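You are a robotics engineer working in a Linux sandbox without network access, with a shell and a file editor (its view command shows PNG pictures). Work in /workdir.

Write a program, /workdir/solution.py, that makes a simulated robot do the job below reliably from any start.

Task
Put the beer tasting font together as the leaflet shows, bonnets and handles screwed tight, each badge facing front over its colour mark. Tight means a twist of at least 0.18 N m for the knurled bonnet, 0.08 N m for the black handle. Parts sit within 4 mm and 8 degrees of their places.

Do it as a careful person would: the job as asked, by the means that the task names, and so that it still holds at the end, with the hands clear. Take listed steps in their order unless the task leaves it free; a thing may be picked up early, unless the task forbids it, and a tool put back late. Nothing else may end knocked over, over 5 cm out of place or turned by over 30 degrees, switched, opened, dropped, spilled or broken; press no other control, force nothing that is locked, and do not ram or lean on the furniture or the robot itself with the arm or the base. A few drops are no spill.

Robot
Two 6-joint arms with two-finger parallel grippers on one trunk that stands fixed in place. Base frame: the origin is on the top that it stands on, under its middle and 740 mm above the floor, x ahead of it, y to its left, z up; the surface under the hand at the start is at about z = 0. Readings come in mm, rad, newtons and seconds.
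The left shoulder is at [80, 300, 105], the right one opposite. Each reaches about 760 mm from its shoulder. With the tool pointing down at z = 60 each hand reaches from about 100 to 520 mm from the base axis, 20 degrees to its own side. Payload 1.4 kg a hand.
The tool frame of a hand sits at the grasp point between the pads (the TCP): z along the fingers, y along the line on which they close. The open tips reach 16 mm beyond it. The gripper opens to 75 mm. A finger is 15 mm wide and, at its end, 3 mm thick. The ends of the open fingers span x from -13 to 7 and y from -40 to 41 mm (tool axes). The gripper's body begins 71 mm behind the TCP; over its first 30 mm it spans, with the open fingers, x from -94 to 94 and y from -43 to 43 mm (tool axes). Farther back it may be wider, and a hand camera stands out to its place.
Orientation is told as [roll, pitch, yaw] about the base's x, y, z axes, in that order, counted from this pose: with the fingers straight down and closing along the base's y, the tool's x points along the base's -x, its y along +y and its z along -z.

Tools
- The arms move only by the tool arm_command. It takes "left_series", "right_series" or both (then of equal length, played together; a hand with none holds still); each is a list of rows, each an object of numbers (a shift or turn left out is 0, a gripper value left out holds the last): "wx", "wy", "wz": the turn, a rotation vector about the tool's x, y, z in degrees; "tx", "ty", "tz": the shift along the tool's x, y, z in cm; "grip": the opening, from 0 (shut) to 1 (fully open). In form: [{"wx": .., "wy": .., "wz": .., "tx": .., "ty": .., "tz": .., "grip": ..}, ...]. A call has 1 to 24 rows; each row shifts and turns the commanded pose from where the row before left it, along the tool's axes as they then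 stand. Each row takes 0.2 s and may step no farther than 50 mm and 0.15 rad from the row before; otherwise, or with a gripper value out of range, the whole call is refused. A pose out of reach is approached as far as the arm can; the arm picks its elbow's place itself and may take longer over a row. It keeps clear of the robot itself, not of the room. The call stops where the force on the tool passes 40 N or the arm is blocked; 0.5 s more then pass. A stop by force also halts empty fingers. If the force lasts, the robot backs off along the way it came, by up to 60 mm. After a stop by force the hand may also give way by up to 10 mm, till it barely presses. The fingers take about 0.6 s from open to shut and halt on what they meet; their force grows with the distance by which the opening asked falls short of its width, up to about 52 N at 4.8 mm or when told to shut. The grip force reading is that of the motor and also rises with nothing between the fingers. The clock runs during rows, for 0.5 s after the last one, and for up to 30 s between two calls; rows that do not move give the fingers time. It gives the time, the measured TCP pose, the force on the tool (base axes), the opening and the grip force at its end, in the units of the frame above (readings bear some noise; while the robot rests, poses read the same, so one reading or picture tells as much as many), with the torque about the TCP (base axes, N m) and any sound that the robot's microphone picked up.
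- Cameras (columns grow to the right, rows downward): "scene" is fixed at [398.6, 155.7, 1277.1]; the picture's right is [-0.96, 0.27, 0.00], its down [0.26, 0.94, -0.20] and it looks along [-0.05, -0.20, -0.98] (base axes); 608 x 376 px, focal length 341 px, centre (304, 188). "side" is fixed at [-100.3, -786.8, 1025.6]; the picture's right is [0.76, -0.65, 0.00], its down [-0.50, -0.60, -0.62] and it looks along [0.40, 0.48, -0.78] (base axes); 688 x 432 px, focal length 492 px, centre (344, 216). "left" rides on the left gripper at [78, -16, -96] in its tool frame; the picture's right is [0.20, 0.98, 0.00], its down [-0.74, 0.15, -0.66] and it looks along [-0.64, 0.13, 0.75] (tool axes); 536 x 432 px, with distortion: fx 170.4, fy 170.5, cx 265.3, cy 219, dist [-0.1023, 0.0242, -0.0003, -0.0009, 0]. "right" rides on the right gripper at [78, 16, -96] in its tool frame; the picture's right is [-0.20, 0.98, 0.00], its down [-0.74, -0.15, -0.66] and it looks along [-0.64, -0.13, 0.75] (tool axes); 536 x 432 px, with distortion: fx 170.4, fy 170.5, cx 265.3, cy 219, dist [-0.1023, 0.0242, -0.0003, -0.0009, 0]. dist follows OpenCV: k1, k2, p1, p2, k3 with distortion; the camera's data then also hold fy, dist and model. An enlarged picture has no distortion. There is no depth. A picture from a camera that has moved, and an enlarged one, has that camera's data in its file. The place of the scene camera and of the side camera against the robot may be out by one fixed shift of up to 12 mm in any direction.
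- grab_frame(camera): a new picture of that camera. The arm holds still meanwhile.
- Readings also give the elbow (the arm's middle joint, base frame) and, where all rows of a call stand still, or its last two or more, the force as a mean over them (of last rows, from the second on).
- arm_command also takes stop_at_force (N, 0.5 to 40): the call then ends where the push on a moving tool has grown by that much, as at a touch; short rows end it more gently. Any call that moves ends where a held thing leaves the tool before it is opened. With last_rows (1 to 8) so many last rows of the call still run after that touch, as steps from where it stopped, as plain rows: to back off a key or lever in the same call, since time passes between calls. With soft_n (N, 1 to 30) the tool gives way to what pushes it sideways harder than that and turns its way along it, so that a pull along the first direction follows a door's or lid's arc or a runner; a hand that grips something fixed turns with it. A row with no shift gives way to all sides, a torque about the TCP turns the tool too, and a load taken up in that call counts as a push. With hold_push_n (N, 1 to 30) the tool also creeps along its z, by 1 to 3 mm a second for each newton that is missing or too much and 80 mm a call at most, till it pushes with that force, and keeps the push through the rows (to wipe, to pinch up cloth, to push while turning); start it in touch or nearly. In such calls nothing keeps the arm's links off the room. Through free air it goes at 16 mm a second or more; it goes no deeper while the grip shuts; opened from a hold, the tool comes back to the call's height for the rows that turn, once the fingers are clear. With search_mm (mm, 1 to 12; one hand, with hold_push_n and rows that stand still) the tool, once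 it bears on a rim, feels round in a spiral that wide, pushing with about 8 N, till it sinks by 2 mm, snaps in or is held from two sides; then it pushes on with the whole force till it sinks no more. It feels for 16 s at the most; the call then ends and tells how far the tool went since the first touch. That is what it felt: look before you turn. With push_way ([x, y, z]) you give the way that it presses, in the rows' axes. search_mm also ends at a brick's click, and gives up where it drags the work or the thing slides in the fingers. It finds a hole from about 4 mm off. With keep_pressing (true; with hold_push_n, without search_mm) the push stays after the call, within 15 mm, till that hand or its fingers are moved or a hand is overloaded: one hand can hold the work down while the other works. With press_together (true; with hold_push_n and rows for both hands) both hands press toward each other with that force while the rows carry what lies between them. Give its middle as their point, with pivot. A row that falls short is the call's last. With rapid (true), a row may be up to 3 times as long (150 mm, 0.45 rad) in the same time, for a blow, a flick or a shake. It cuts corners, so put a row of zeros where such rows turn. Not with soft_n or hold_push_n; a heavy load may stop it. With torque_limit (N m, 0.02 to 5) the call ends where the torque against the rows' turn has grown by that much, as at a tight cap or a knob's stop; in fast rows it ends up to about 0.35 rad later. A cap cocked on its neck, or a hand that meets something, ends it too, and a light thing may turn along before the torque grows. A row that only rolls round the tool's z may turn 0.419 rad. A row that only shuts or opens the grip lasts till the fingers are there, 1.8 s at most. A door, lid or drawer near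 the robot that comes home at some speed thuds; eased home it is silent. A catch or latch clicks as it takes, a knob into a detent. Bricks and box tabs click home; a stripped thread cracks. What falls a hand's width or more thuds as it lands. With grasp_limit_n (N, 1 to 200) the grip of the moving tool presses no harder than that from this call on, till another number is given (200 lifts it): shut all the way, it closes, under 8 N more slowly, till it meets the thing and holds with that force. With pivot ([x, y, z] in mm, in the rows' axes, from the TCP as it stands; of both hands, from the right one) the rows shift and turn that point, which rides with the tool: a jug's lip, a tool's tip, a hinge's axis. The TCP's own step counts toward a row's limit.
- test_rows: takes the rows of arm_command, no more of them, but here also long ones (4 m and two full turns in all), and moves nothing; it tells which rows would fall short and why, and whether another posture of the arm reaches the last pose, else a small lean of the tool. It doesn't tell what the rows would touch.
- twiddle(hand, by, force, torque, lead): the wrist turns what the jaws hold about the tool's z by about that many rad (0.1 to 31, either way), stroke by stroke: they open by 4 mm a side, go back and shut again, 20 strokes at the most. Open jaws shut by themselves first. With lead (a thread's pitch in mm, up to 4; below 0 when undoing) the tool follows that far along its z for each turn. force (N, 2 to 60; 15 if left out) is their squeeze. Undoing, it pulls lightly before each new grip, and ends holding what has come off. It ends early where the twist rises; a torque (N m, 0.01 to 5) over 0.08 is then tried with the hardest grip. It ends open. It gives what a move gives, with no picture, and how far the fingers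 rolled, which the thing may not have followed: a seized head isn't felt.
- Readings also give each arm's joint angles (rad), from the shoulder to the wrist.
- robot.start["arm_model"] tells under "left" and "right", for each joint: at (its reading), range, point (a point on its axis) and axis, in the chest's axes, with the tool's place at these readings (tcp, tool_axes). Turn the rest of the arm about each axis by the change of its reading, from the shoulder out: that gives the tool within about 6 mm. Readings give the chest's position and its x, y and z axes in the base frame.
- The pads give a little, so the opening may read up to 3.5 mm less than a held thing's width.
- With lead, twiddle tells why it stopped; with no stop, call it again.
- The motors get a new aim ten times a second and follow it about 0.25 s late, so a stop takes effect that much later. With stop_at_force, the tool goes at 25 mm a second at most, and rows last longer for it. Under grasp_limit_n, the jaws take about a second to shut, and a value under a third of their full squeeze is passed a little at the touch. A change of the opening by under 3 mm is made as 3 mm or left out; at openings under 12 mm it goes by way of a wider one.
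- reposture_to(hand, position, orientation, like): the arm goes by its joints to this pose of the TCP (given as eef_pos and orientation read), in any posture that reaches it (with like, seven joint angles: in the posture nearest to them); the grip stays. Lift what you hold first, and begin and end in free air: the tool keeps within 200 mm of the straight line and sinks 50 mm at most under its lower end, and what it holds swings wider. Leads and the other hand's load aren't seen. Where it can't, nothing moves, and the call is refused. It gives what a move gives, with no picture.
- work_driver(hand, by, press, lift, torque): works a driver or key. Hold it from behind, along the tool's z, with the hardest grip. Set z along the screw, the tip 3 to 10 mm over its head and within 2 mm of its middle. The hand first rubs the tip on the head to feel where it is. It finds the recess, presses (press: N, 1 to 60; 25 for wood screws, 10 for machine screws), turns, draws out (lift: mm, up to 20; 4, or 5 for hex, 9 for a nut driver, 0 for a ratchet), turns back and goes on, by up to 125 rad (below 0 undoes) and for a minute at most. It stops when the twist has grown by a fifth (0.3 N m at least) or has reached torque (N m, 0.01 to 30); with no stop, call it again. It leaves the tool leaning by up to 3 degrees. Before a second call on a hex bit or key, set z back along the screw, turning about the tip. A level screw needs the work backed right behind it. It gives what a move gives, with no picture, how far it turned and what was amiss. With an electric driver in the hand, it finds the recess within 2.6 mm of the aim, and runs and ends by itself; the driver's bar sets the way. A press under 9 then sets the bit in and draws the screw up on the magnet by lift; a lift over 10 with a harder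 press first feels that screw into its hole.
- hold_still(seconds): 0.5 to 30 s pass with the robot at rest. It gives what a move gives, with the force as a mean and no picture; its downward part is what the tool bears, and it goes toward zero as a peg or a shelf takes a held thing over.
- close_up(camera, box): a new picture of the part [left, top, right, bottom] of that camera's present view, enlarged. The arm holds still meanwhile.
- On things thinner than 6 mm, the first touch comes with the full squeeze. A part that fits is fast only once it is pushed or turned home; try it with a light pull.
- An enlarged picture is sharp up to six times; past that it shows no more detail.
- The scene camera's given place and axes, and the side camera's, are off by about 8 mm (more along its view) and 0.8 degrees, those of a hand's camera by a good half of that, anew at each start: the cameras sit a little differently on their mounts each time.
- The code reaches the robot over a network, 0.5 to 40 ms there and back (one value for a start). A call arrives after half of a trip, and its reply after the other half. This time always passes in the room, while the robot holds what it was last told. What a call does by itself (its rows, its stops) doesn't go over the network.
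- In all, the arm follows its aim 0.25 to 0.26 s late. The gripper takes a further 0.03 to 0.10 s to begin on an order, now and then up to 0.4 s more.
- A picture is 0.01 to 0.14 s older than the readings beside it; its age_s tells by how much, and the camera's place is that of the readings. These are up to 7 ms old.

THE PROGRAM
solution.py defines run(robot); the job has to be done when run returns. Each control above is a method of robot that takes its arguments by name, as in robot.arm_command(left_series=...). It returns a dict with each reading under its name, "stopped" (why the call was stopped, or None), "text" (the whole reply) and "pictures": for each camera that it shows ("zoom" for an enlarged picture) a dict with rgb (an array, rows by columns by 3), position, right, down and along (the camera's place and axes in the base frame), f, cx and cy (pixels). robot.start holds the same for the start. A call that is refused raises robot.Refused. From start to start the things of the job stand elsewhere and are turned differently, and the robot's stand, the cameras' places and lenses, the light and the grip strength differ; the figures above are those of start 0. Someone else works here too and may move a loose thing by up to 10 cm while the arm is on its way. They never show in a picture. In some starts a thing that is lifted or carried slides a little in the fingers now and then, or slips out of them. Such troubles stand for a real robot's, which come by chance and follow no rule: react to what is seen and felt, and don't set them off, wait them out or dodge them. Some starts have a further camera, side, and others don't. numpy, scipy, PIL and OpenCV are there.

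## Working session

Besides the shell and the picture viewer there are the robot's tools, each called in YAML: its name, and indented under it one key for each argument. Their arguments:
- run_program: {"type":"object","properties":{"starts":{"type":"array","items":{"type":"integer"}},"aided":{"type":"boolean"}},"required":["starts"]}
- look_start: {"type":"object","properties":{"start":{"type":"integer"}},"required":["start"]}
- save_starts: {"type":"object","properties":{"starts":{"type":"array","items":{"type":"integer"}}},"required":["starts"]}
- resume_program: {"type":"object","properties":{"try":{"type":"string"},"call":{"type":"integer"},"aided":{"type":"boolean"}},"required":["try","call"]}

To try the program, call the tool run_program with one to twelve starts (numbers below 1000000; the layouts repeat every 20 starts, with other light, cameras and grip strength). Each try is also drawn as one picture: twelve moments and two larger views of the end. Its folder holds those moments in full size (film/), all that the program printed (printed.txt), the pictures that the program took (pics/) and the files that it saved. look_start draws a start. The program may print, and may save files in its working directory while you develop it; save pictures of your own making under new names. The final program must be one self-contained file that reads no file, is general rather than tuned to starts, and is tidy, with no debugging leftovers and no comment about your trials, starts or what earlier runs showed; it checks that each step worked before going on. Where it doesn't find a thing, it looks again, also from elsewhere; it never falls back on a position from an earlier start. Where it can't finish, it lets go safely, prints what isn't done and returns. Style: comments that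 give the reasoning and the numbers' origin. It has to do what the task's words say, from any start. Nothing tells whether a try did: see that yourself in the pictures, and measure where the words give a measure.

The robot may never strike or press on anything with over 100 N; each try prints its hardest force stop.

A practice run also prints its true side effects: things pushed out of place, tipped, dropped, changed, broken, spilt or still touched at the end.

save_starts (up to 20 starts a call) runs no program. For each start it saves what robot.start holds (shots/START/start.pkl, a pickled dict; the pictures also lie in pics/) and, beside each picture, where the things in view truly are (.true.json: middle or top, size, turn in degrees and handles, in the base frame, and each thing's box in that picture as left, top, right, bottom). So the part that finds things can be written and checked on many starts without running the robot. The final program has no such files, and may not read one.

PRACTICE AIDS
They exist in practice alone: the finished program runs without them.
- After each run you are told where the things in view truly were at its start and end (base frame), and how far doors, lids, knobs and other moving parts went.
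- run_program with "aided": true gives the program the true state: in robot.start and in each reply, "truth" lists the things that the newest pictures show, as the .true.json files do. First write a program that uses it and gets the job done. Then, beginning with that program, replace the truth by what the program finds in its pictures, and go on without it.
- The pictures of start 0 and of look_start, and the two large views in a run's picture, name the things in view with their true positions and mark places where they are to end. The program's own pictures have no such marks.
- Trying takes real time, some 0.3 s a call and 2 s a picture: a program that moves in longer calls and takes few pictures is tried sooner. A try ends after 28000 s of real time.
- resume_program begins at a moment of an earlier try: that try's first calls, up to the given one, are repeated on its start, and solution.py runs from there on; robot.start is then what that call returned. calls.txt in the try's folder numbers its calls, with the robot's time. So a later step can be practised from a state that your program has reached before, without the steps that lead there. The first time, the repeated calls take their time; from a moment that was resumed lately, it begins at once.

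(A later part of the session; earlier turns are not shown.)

run_program:
  starts: [162,163,164,165,166,167]

```text
start 162: the program ran to its end; ended at 1837 s after 1198 calls; force stops 0; side effects: none; picture: runs/055_start162/film.png
truly, at the start (base frame, mm): ball pin middle [336.0, -47.0, 43.0], turned -95.0 degrees; nylon washer middle [339.0, -2.0, 21.0], turned -95.0 degrees; yellow beer badge middle [250.0, -528.0, 48.0], turned -103.0 degrees; ball pin middle [410.0, -54.0, 43.0], turned -95.0 degrees; nylon washer middle [414.0, -9.0, 21.0], turned -95.0 degrees; blue beer badge middle [323.0, -545.0, 48.0], turned -103.0 degrees; ball pin middle [485.0, -60.0, 43.0], turned -95.0 degrees; nylon washer middle [489.0, -15.0, 21.0], turned -95.0 degrees; red beer badge middle [176.0, -512.0, 48.0], turned -103.0 degrees; narrow drip tray middle [336.0, 164.0, 11.0], turned 10.0 degrees; drip grid middle [314.0, -663.0, 7.0], turned 5.0 degrees; knurled bonnet middle [343.0, 42.0, 18.0], turned -95.0 degrees; black handle middle [192.0, -441.0, 48.0], turned -103.0 degrees; knurled bonnet middle [434.0, 40.0, 18.0], turned -158.0 degrees; black handle middle [265.0, -457.0, 48.0], turned -103.0 degrees; knurled bonnet middle [493.0, 29.0, 18.0], turned -95.0 degrees
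truly, at the end (base frame, mm): ball pin middle [355.0, -155.0, 205.0], turned -105.0 degrees; nylon washer middle [355.0, -251.0, 200.0], turned -137.0 degrees; yellow beer badge middle [445.0, -155.0, 237.0], turned -90.0 degrees; nylon washer middle [355.0, -155.0, 200.0], turned -107.0 degrees; blue beer badge middle [445.0, -250.0, 237.0], turned -90.0 degrees; ball pin middle [355.0, -345.0, 205.0], turned -90.0 degrees; red beer badge middle [445.0, -345.0, 237.0], turned -90.0 degrees; narrow drip tray middle [336.0, -249.0, 19.0], turned -90.0 degrees; drip grid middle [337.0, -250.0, 31.0], turned 90.0 degrees; knurled bonnet middle [355.0, -250.0, 199.0], turned -150.0 degrees; black handle middle [355.0, -345.0, 262.0], turned -23.0 degrees; knurled bonnet middle [355.0, -155.0, 199.0], turned 172.0 degrees; black handle middle [355.0, -155.0, 262.0], turned -25.0 degrees; knurled bonnet middle [355.0, -345.0, 199.0], turned -166.0 degrees; black handle middle [355.0, -250.0, 262.0], turned -39.0 degrees; handle board middle [255.0, -500.0, 13.0], turned -103.0 degrees
The font is put together.

start 163: the program ran to its end; ended at 1879 s after 1214 calls; force stops 0; side effects: none; picture: runs/055_start163/film.png
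truly, at the start (base frame, mm): nylon washer middle [303.0, 129.0, 21.0], turned -91.0 degrees; yellow beer badge middle [355.0, -421.0, 48.0], turned -96.0 degrees; ball pin middle [378.0, 83.0, 43.0], turned -91.0 degrees; nylon washer middle [378.0, 128.0, 21.0], turned -91.0 degrees; blue beer badge middle [429.0, -429.0, 48.0], turned -96.0 degrees; ball pin middle [453.0, 82.0, 43.0], turned -91.0 degrees; nylon washer middle [453.0, 127.0, 21.0], turned -91.0 degrees; red beer badge middle [280.0, -413.0, 48.0], turned -96.0 degrees; narrow drip tray middle [304.0, 276.0, 11.0], turned 5.0 degrees; drip grid middle [329.0, -616.0, 7.0], turned -144.0 degrees; knurled bonnet middle [304.0, 173.0, 18.0], turned -91.0 degrees; black handle middle [289.0, -340.0, 48.0], turned -96.0 degrees; knurled bonnet middle [379.0, 172.0, 18.0], turned -91.0 degrees; black handle middle [363.0, -348.0, 48.0], turned -96.0 degrees; knurled bonnet middle [454.0, 171.0, 18.0], turned -91.0 degrees; black handle middle [438.0, -357.0, 48.0], turned -96.0 degrees
truly, at the end (base frame, mm): ball pin middle [355.0, -150.0, 205.0], turned -120.0 degrees; yellow beer badge middle [445.0, -55.0, 237.0], turned -90.0 degrees; ball pin middle [355.0, -55.0, 205.0], turned -104.0 degrees; blue beer badge middle [445.0, -150.0, 237.0], turned -90.0 degrees; ball pin middle [355.0, -245.0, 205.0], turned -90.0 degrees; red beer badge middle [445.0, -245.0, 237.0], turned -90.0 degrees; narrow drip tray middle [336.0, -149.0, 19.0], turned -90.0 degrees; drip grid middle [337.0, -150.0, 31.0], turned -90.0 degrees; knurled bonnet middle [355.0, -55.0, 199.0], turned -119.0 degrees; black handle middle [355.0, -55.0, 262.0], turned -69.0 degrees; knurled bonnet middle [355.0, -150.0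, 199.0], turned -134.0 degrees; black handle middle [355.0, -150.0, 262.0], turned -55.0 degrees; knurled bonnet middle [355.0, -245.0, 199.0], turned -125.0 degrees; black handle middle [355.0, -245.0, 262.0], turned -71.0 degrees
The font is put together.

start 164: the program ran to its end; ended at 2641 s after 1656 calls; force stops 0; side effects: none; picture: runs/055_start164/film.png
truly, at the start (base frame, mm): ball pin middle [342.0, 102.0, 43.0], turned -98.0 degrees; nylon washer middle [348.0, 146.0, 21.0], turned -98.0 degrees; yellow beer badge middle [328.0, -421.0, 48.0], turned -89.0 degrees; ball pin middle [416.0, 92.0, 43.0], turned -98.0 degrees; nylon washer middle [422.0, 136.0, 21.0], turned -98.0 degrees; blue beer badge middle [403.0, -420.0, 48.0], turned -89.0 degrees; ball pin middle [491.0, 82.0, 43.0], turned -98.0 degrees; nylon washer middle [497.0, 126.0, 21.0], turned -98.0 degrees; red beer badge middle [253.0, -422.0, 48.0], turned -89.0 degrees; narrow drip tray middle [264.0, 306.0, 11.0], turned 180.0 degrees; drip grid middle [401.0, -526.0, 7.0], turned 172.0 degrees; knurled bonnet middle [354.0, 190.0, 18.0], turned -98.0 degrees; black handle middle [265.0, -314.0, 12.0], turned 82.0 degrees; knurled bonnet middle [428.0, 180.0, 18.0], turned -98.0 degrees; black handle middle [315.0, -336.0, 21.0], turned -92.0 degrees; knurled bonnet middle [503.0, 170.0, 18.0], turned -98.0 degrees
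truly, at the end (base frame, mm): ball pin middle [355.0, -55.0, 205.0], turned -104.0 degrees; nylon washer middle [355.0, -150.0, 200.0], turned -120.0 degrees; yellow beer badge middle [445.0, -55.0, 237.0], turned -90.0 degrees; ball pin middle [355.0, -150.0, 205.0], turned -119.0 degrees; nylon washer middle [355.0, -55.0, 200.0], turned -120.0 degrees; blue beer badge middle [445.0, -150.0, 237.0], turned -90.0 degrees; ball pin middle [355.0, -245.0, 205.0], turned -90.0 degrees; nylon washer middle [355.0, -245.0, 200.0], turned -98.0 degrees; red beer badge middle [445.0, -245.0, 237.0], turned -90.0 degrees; narrow drip tray middle [336.0, -150.0, 19.0], turned 90.0 degrees; drip grid middle [337.0, -151.0, 31.0], turned -90.0 degrees; knurled bonnet middle [355.0, -55.0, 199.0], turned -134.0 degrees; black handle middle [355.0, -150.0, 262.0], turned -63.0 degrees; knurled bonnet middle [355.0, -150.0, 199.0], turned -103.0 degrees; black handle middle [355.0, -55.0, 262.0], turned -168.0 degrees; knurled bonnet middle [355.0, -245.0, 199.0], turned 151.0 degrees
Trying again, as the tray is not where it was.
Trying again, as the handle is not where it was.
Trying again, as the handle is not where it was.
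The font is put together.

start 165: the program ran to its end; ended at 1889 s after 1210 calls; force stops 0; side effects: none; picture: runs/055_start165/film.png
truly, at the start (base frame, mm): ball pin middle [308.0, 48.0, 43.0], turned -91.0 degrees; nylon washer middle [309.0, 93.0, 21.0], turned -91.0 degrees; yellow beer badge middle [380.0, -428.0, 48.0], turned -90.0 degrees; ball pin middle [383.0, 47.0, 43.0], turned -91.0 degrees; nylon washer middle [384.0, 92.0, 21.0], turned -91.0 degrees; blue beer badge middle [455.0, -428.0, 48.0], turned -90.0 degrees; ball pin middle [458.0, 45.0, 43.0], turned -91.0 degrees; nylon washer middle [459.0, 90.0, 21.0], turned -91.0 degrees; red beer badge middle [305.0, -428.0, 48.0], turned -90.0 degrees; narrow drip tray middle [303.0, 310.0, 11.0], turned 59.0 degrees; drip grid middle [342.0, -616.0, 7.0], turned 131.0 degrees; knurled bonnet middle [310.0, 137.0, 18.0], turned -91.0 degrees; black handle middle [291.0, -371.0, 22.0], turned -69.0 degrees; knurled bonnet middle [385.0, 136.0, 18.0], turned -91.0 degrees; black handle middle [380.0, -355.0, 48.0], turned -90.0 degrees; knurled bonnet middle [460.0, 134.0, 18.0], turned -91.0 degrees
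truly, at the end (base frame, mm): ball pin middle [355.0, -55.0, 205.0], turned -90.0 degrees; yellow beer badge middle [445.0, -55.0, 237.0], turned -89.0 degrees; ball pin middle [355.0, -150.0, 205.0], turned -106.0 degrees; blue beer badge middle [445.0, -150.0, 237.0], turned -90.0 degrees; ball pin middle [355.0, -245.0, 205.0], turned -75.0 degrees; red beer badge middle [445.0, -245.0, 237.0], turned -91.0 degrees; narrow drip tray middle [336.0, -150.0, 19.0], turned -90.0 degrees; drip grid middle [337.0, -150.0, 31.0], turned -90.0 degrees; knurled bonnet middle [355.0, -55.0, 199.0], turned -120.0 degrees; black handle middle [355.0, -245.0, 262.0], turned -135.0 degrees; knurled bonnet middle [355.0, -150.0, 199.0], turned -132.0 degrees; black handle middle [355.0, -55.0, 262.0], turned -27.0 degrees; knurled bonnet middle [355.0, -245.0, 199.0], turned -121.0 degrees; black handle middle [355.0, -150.0, 262.0], turned -41.0 degrees
The font is put together.

start 166: the program ran to its end; ended at 2250 s after 1420 calls; force stops 0; side effects: none; picture: runs/055_start166/film.png
truly, at the start (base frame, mm): ball pin middle [268.0, 95.0, 43.0], turned -87.0 degrees; nylon washer middle [265.0, 140.0, 21.0], turned -87.0 degrees; yellow beer badge middle [312.0, -374.0, 48.0], turned -93.0 degrees; ball pin middle [342.0, 99.0, 43.0], turned -87.0 degrees; nylon washer middle [340.0, 144.0, 21.0], turned -87.0 degrees; blue beer badge middle [386.0, -377.0, 48.0], turned -93.0 degrees; ball pin middle [417.0, 103.0, 43.0], turned -87.0 degrees; nylon washer middle [415.0, 148.0, 21.0], turned -87.0 degrees; red beer badge middle [237.0, -370.0, 48.0], turned -93.0 degrees; narrow drip tray middle [266.0, 360.0, 11.0], turned 37.0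 degrees; drip grid middle [265.0, -467.0, 7.0], turned 180.0 degrees; knurled bonnet middle [263.0, 184.0, 18.0], turned -87.0 degrees; black handle middle [240.0, -297.0, 48.0], turned -93.0 degrees; knurled bonnet middle [338.0, 188.0, 18.0], turned -87.0 degrees; black handle middle [296.0, -293.0, 21.0], turned -143.0 degrees; knurled bonnet middle [413.0, 192.0, 18.0], turned -87.0 degrees
truly, at the end (base frame, mm): ball pin middle [305.0, -5.0, 205.0], turned -105.0 degrees; nylon washer middle [305.0, -5.0, 200.0], turned -107.0 degrees; yellow beer badge middle [395.0, -5.0, 237.0], turned -90.0 degrees; ball pin middle [305.0, -195.0, 205.0], turned -101.0 degrees; blue beer badge middle [395.0, -100.0, 237.0], turned -90.0 degrees; ball pin middle [305.0, -100.0, 205.0], turned -120.0 degrees; red beer badge middle [395.0, -195.0, 237.0], turned -90.0 degrees; narrow drip tray middle [286.0, -101.0, 19.0], turned -90.0 degrees; drip grid middle [287.0, -100.0, 31.0], turned -90.0 degrees; knurled bonnet middle [305.0, -5.0, 199.0], turned -118.0 degrees; black handle middle [305.0, -5.0, 262.0], turned -55.0 degrees; knurled bonnet middle [305.0, -100.0, 199.0], turned -126.0 degrees; black handle middle [305.0, -195.0, 262.0], turned -160.0 degrees; knurled bonnet middle [305.0, -195.0, 199.0], turned -148.0 degrees; black handle middle [305.0, -100.0, 262.0], turned -40.0 degrees
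Trying again, as the handle slipped out of the fingers.
The font is put together.

start 167: the program ran to its end; ended at 2258 s after 1428 calls; force stops 0; side effects: none; picture: runs/055_start167/film.png
truly, at the start (base frame, mm): ball pin middle [257.0, 115.0, 43.0], turned -97.0 degrees; nylon washer middle [262.0, 160.0, 21.0], turned -97.0 degrees; yellow beer badge middle [329.0, -371.0, 48.0], turned -95.0 degrees; ball pin middle [331.0, 106.0, 43.0], turned -97.0 degrees; nylon washer middle [337.0, 151.0, 21.0], turned -97.0 degrees; blue beer badge middle [404.0, -378.0, 48.0], turned -95.0 degrees; ball pin middle [406.0, 97.0, 43.0], turned -97.0 degrees; nylon washer middle [411.0, 141.0, 21.0], turned -97.0 degrees; red beer badge middle [254.0, -364.0, 48.0], turned -95.0 degrees; narrow drip tray middle [324.0, 298.0, 11.0], turned 7.0 degrees; drip grid middle [391.0, -616.0, 7.0], turned -98.0 degrees; knurled bonnet middle [268.0, 203.0, 18.0], turned -97.0 degrees; black handle middle [204.0, -289.0, 12.0], turned -28.0 degrees; knurled bonnet middle [342.0, 194.0, 18.0], turned -97.0 degrees; black handle middle [336.0, -298.0, 48.0], turned -95.0 degrees; knurled bonnet middle [417.0, 185.0, 18.0], turned -97.0 degrees
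truly, at the end (base frame, mm): ball pin middle [305.0, -100.0, 205.0], turned -120.0 degrees; yellow beer badge middle [395.0, -5.0, 237.0], turned -90.0 degrees; ball pin middle [305.0, -5.0, 205.0], turned -104.0 degrees; blue beer badge middle [395.0, -100.0, 237.0], turned -90.0 degrees; ball pin middle [305.0, -195.0, 205.0], turned -73.0 degrees; red beer badge middle [395.0, -195.0, 237.0], turned -90.0 degrees; narrow drip tray middle [286.0, -100.0, 19.0], turned -90.0 degrees; drip grid middle [287.0, -99.0, 31.0], turned 90.0 degrees; knurled bonnet middle [305.0, -100.0, 199.0], turned -132.0 degrees; black handle middle [305.0, -195.0, 262.0], turned -16.0 degrees; knurled bonnet middle [305.0, -5.0, 199.0], turned -134.0 degrees; black handle middle [305.0, -5.0, 262.0], turned -40.0 degrees; knurled bonnet middle [305.0, -195.0, 199.0], turned -87.0 degrees; black handle middle [305.0, -100.0, 262.0], turned -40.0 degrees
Trying again, as the grid slipped out of the fingers.
Trying again, as the bonnet is not where it was.
The font is put together.
```

```bash
cd /workdir; cmp solution.py runs/055_start162/solution.py && echo same; grep -n "pickle\|import \|np.load\|imwrite\|imread\|LOG\|truth" solution.py | head -20; grep -in "#.*\(trial run\|start [0-9]\|earlier run\|debug\)" solution.py | head; python - <<'E'
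import cv2,numpy as np
ims=[cv2.imread(f'/workdir/runs/055_start{k}/film.png')[600:1000,:640] for k in range(162,168)]
cv2.imwrite('/tmp/ends.png',np.vstack([np.hstack(ims[i:i+2]) for i in (0,2,4)]))
E
```

```text
same
12:import functools
13:import itertools
14:import math
16:import cv2
17:import numpy as np
18:from scipy.spatial import ConvexHull
19:from scipy.spatial.transform import Rotation
1569:    # The two cameras err independently, so where both fit well the truth is likeliest halfway.
```

View /tmp/ends.png

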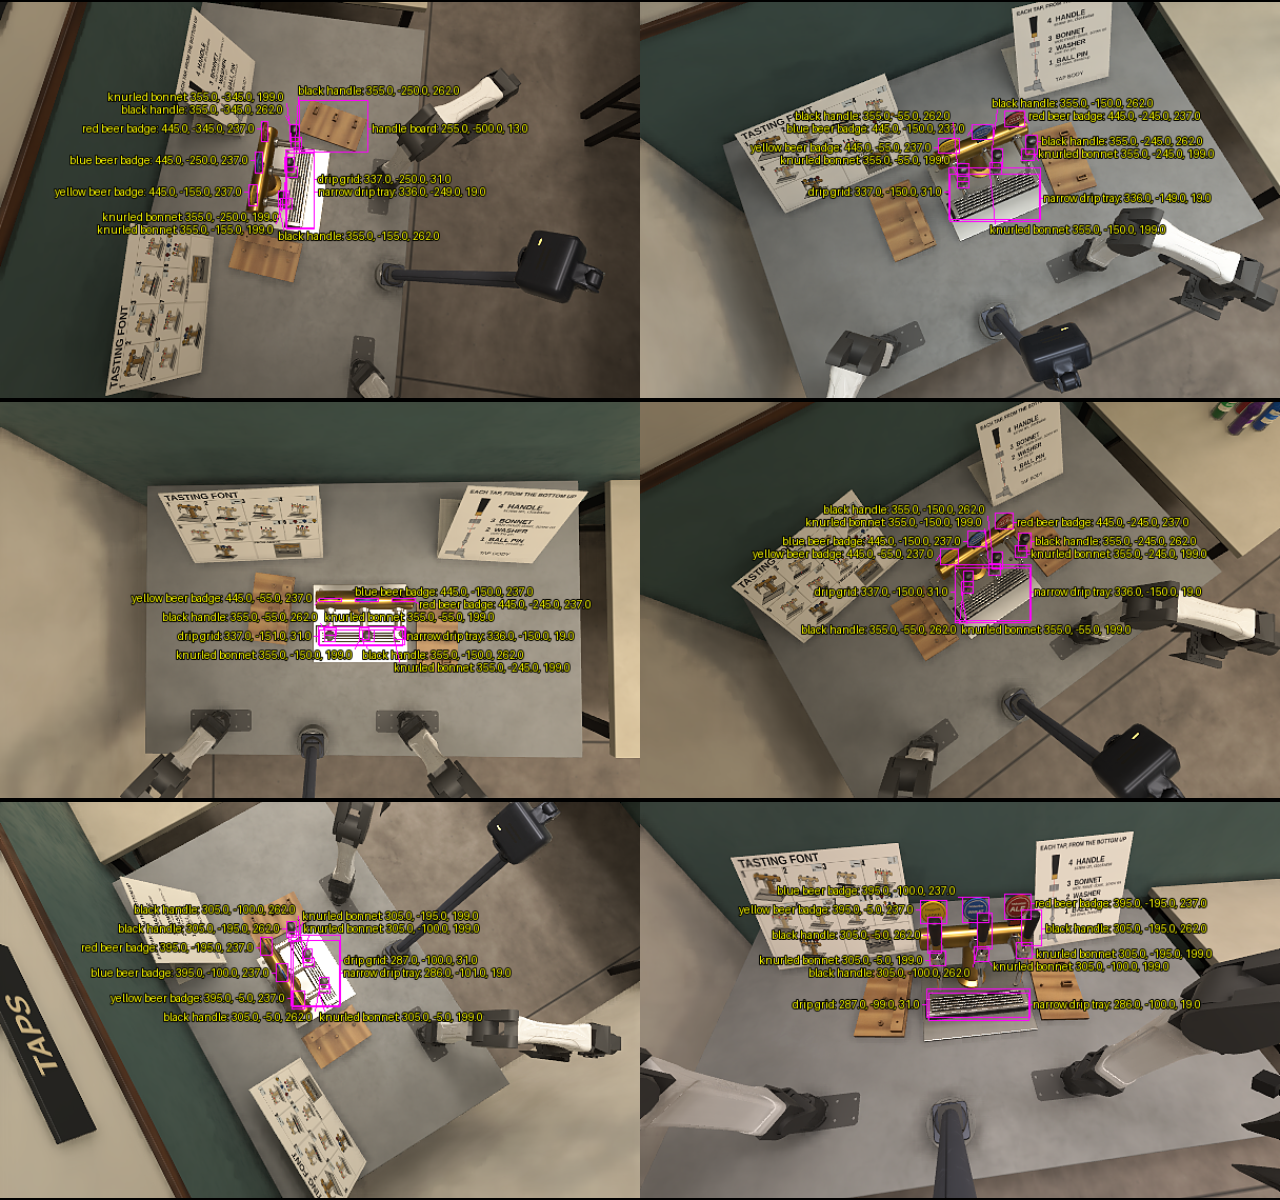

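```bash
cd /workdir; python -c "
import cv2,glob
im=cv2.imread(sorted(glob.glob('runs/055_start164/film/*.png'))[-1]);h,w=im.shape[:2]
cv2.imwrite('/tmp/e.png',cv2.resize(im[int(.35*h):int(.75*h),int(.35*w):int(.8*w)],None,fx=3,fy=3,interpolation=cv2.INTER_CUBIC))"
```

```text
(no output)
```

View /tmp/e.png

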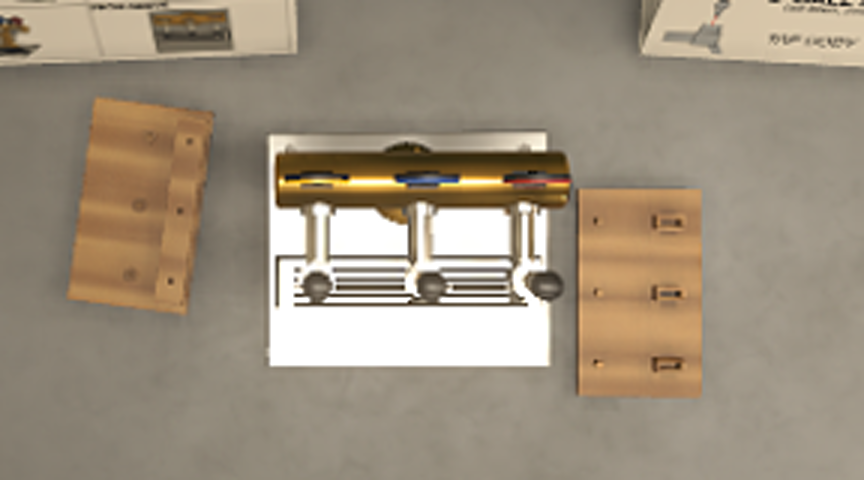

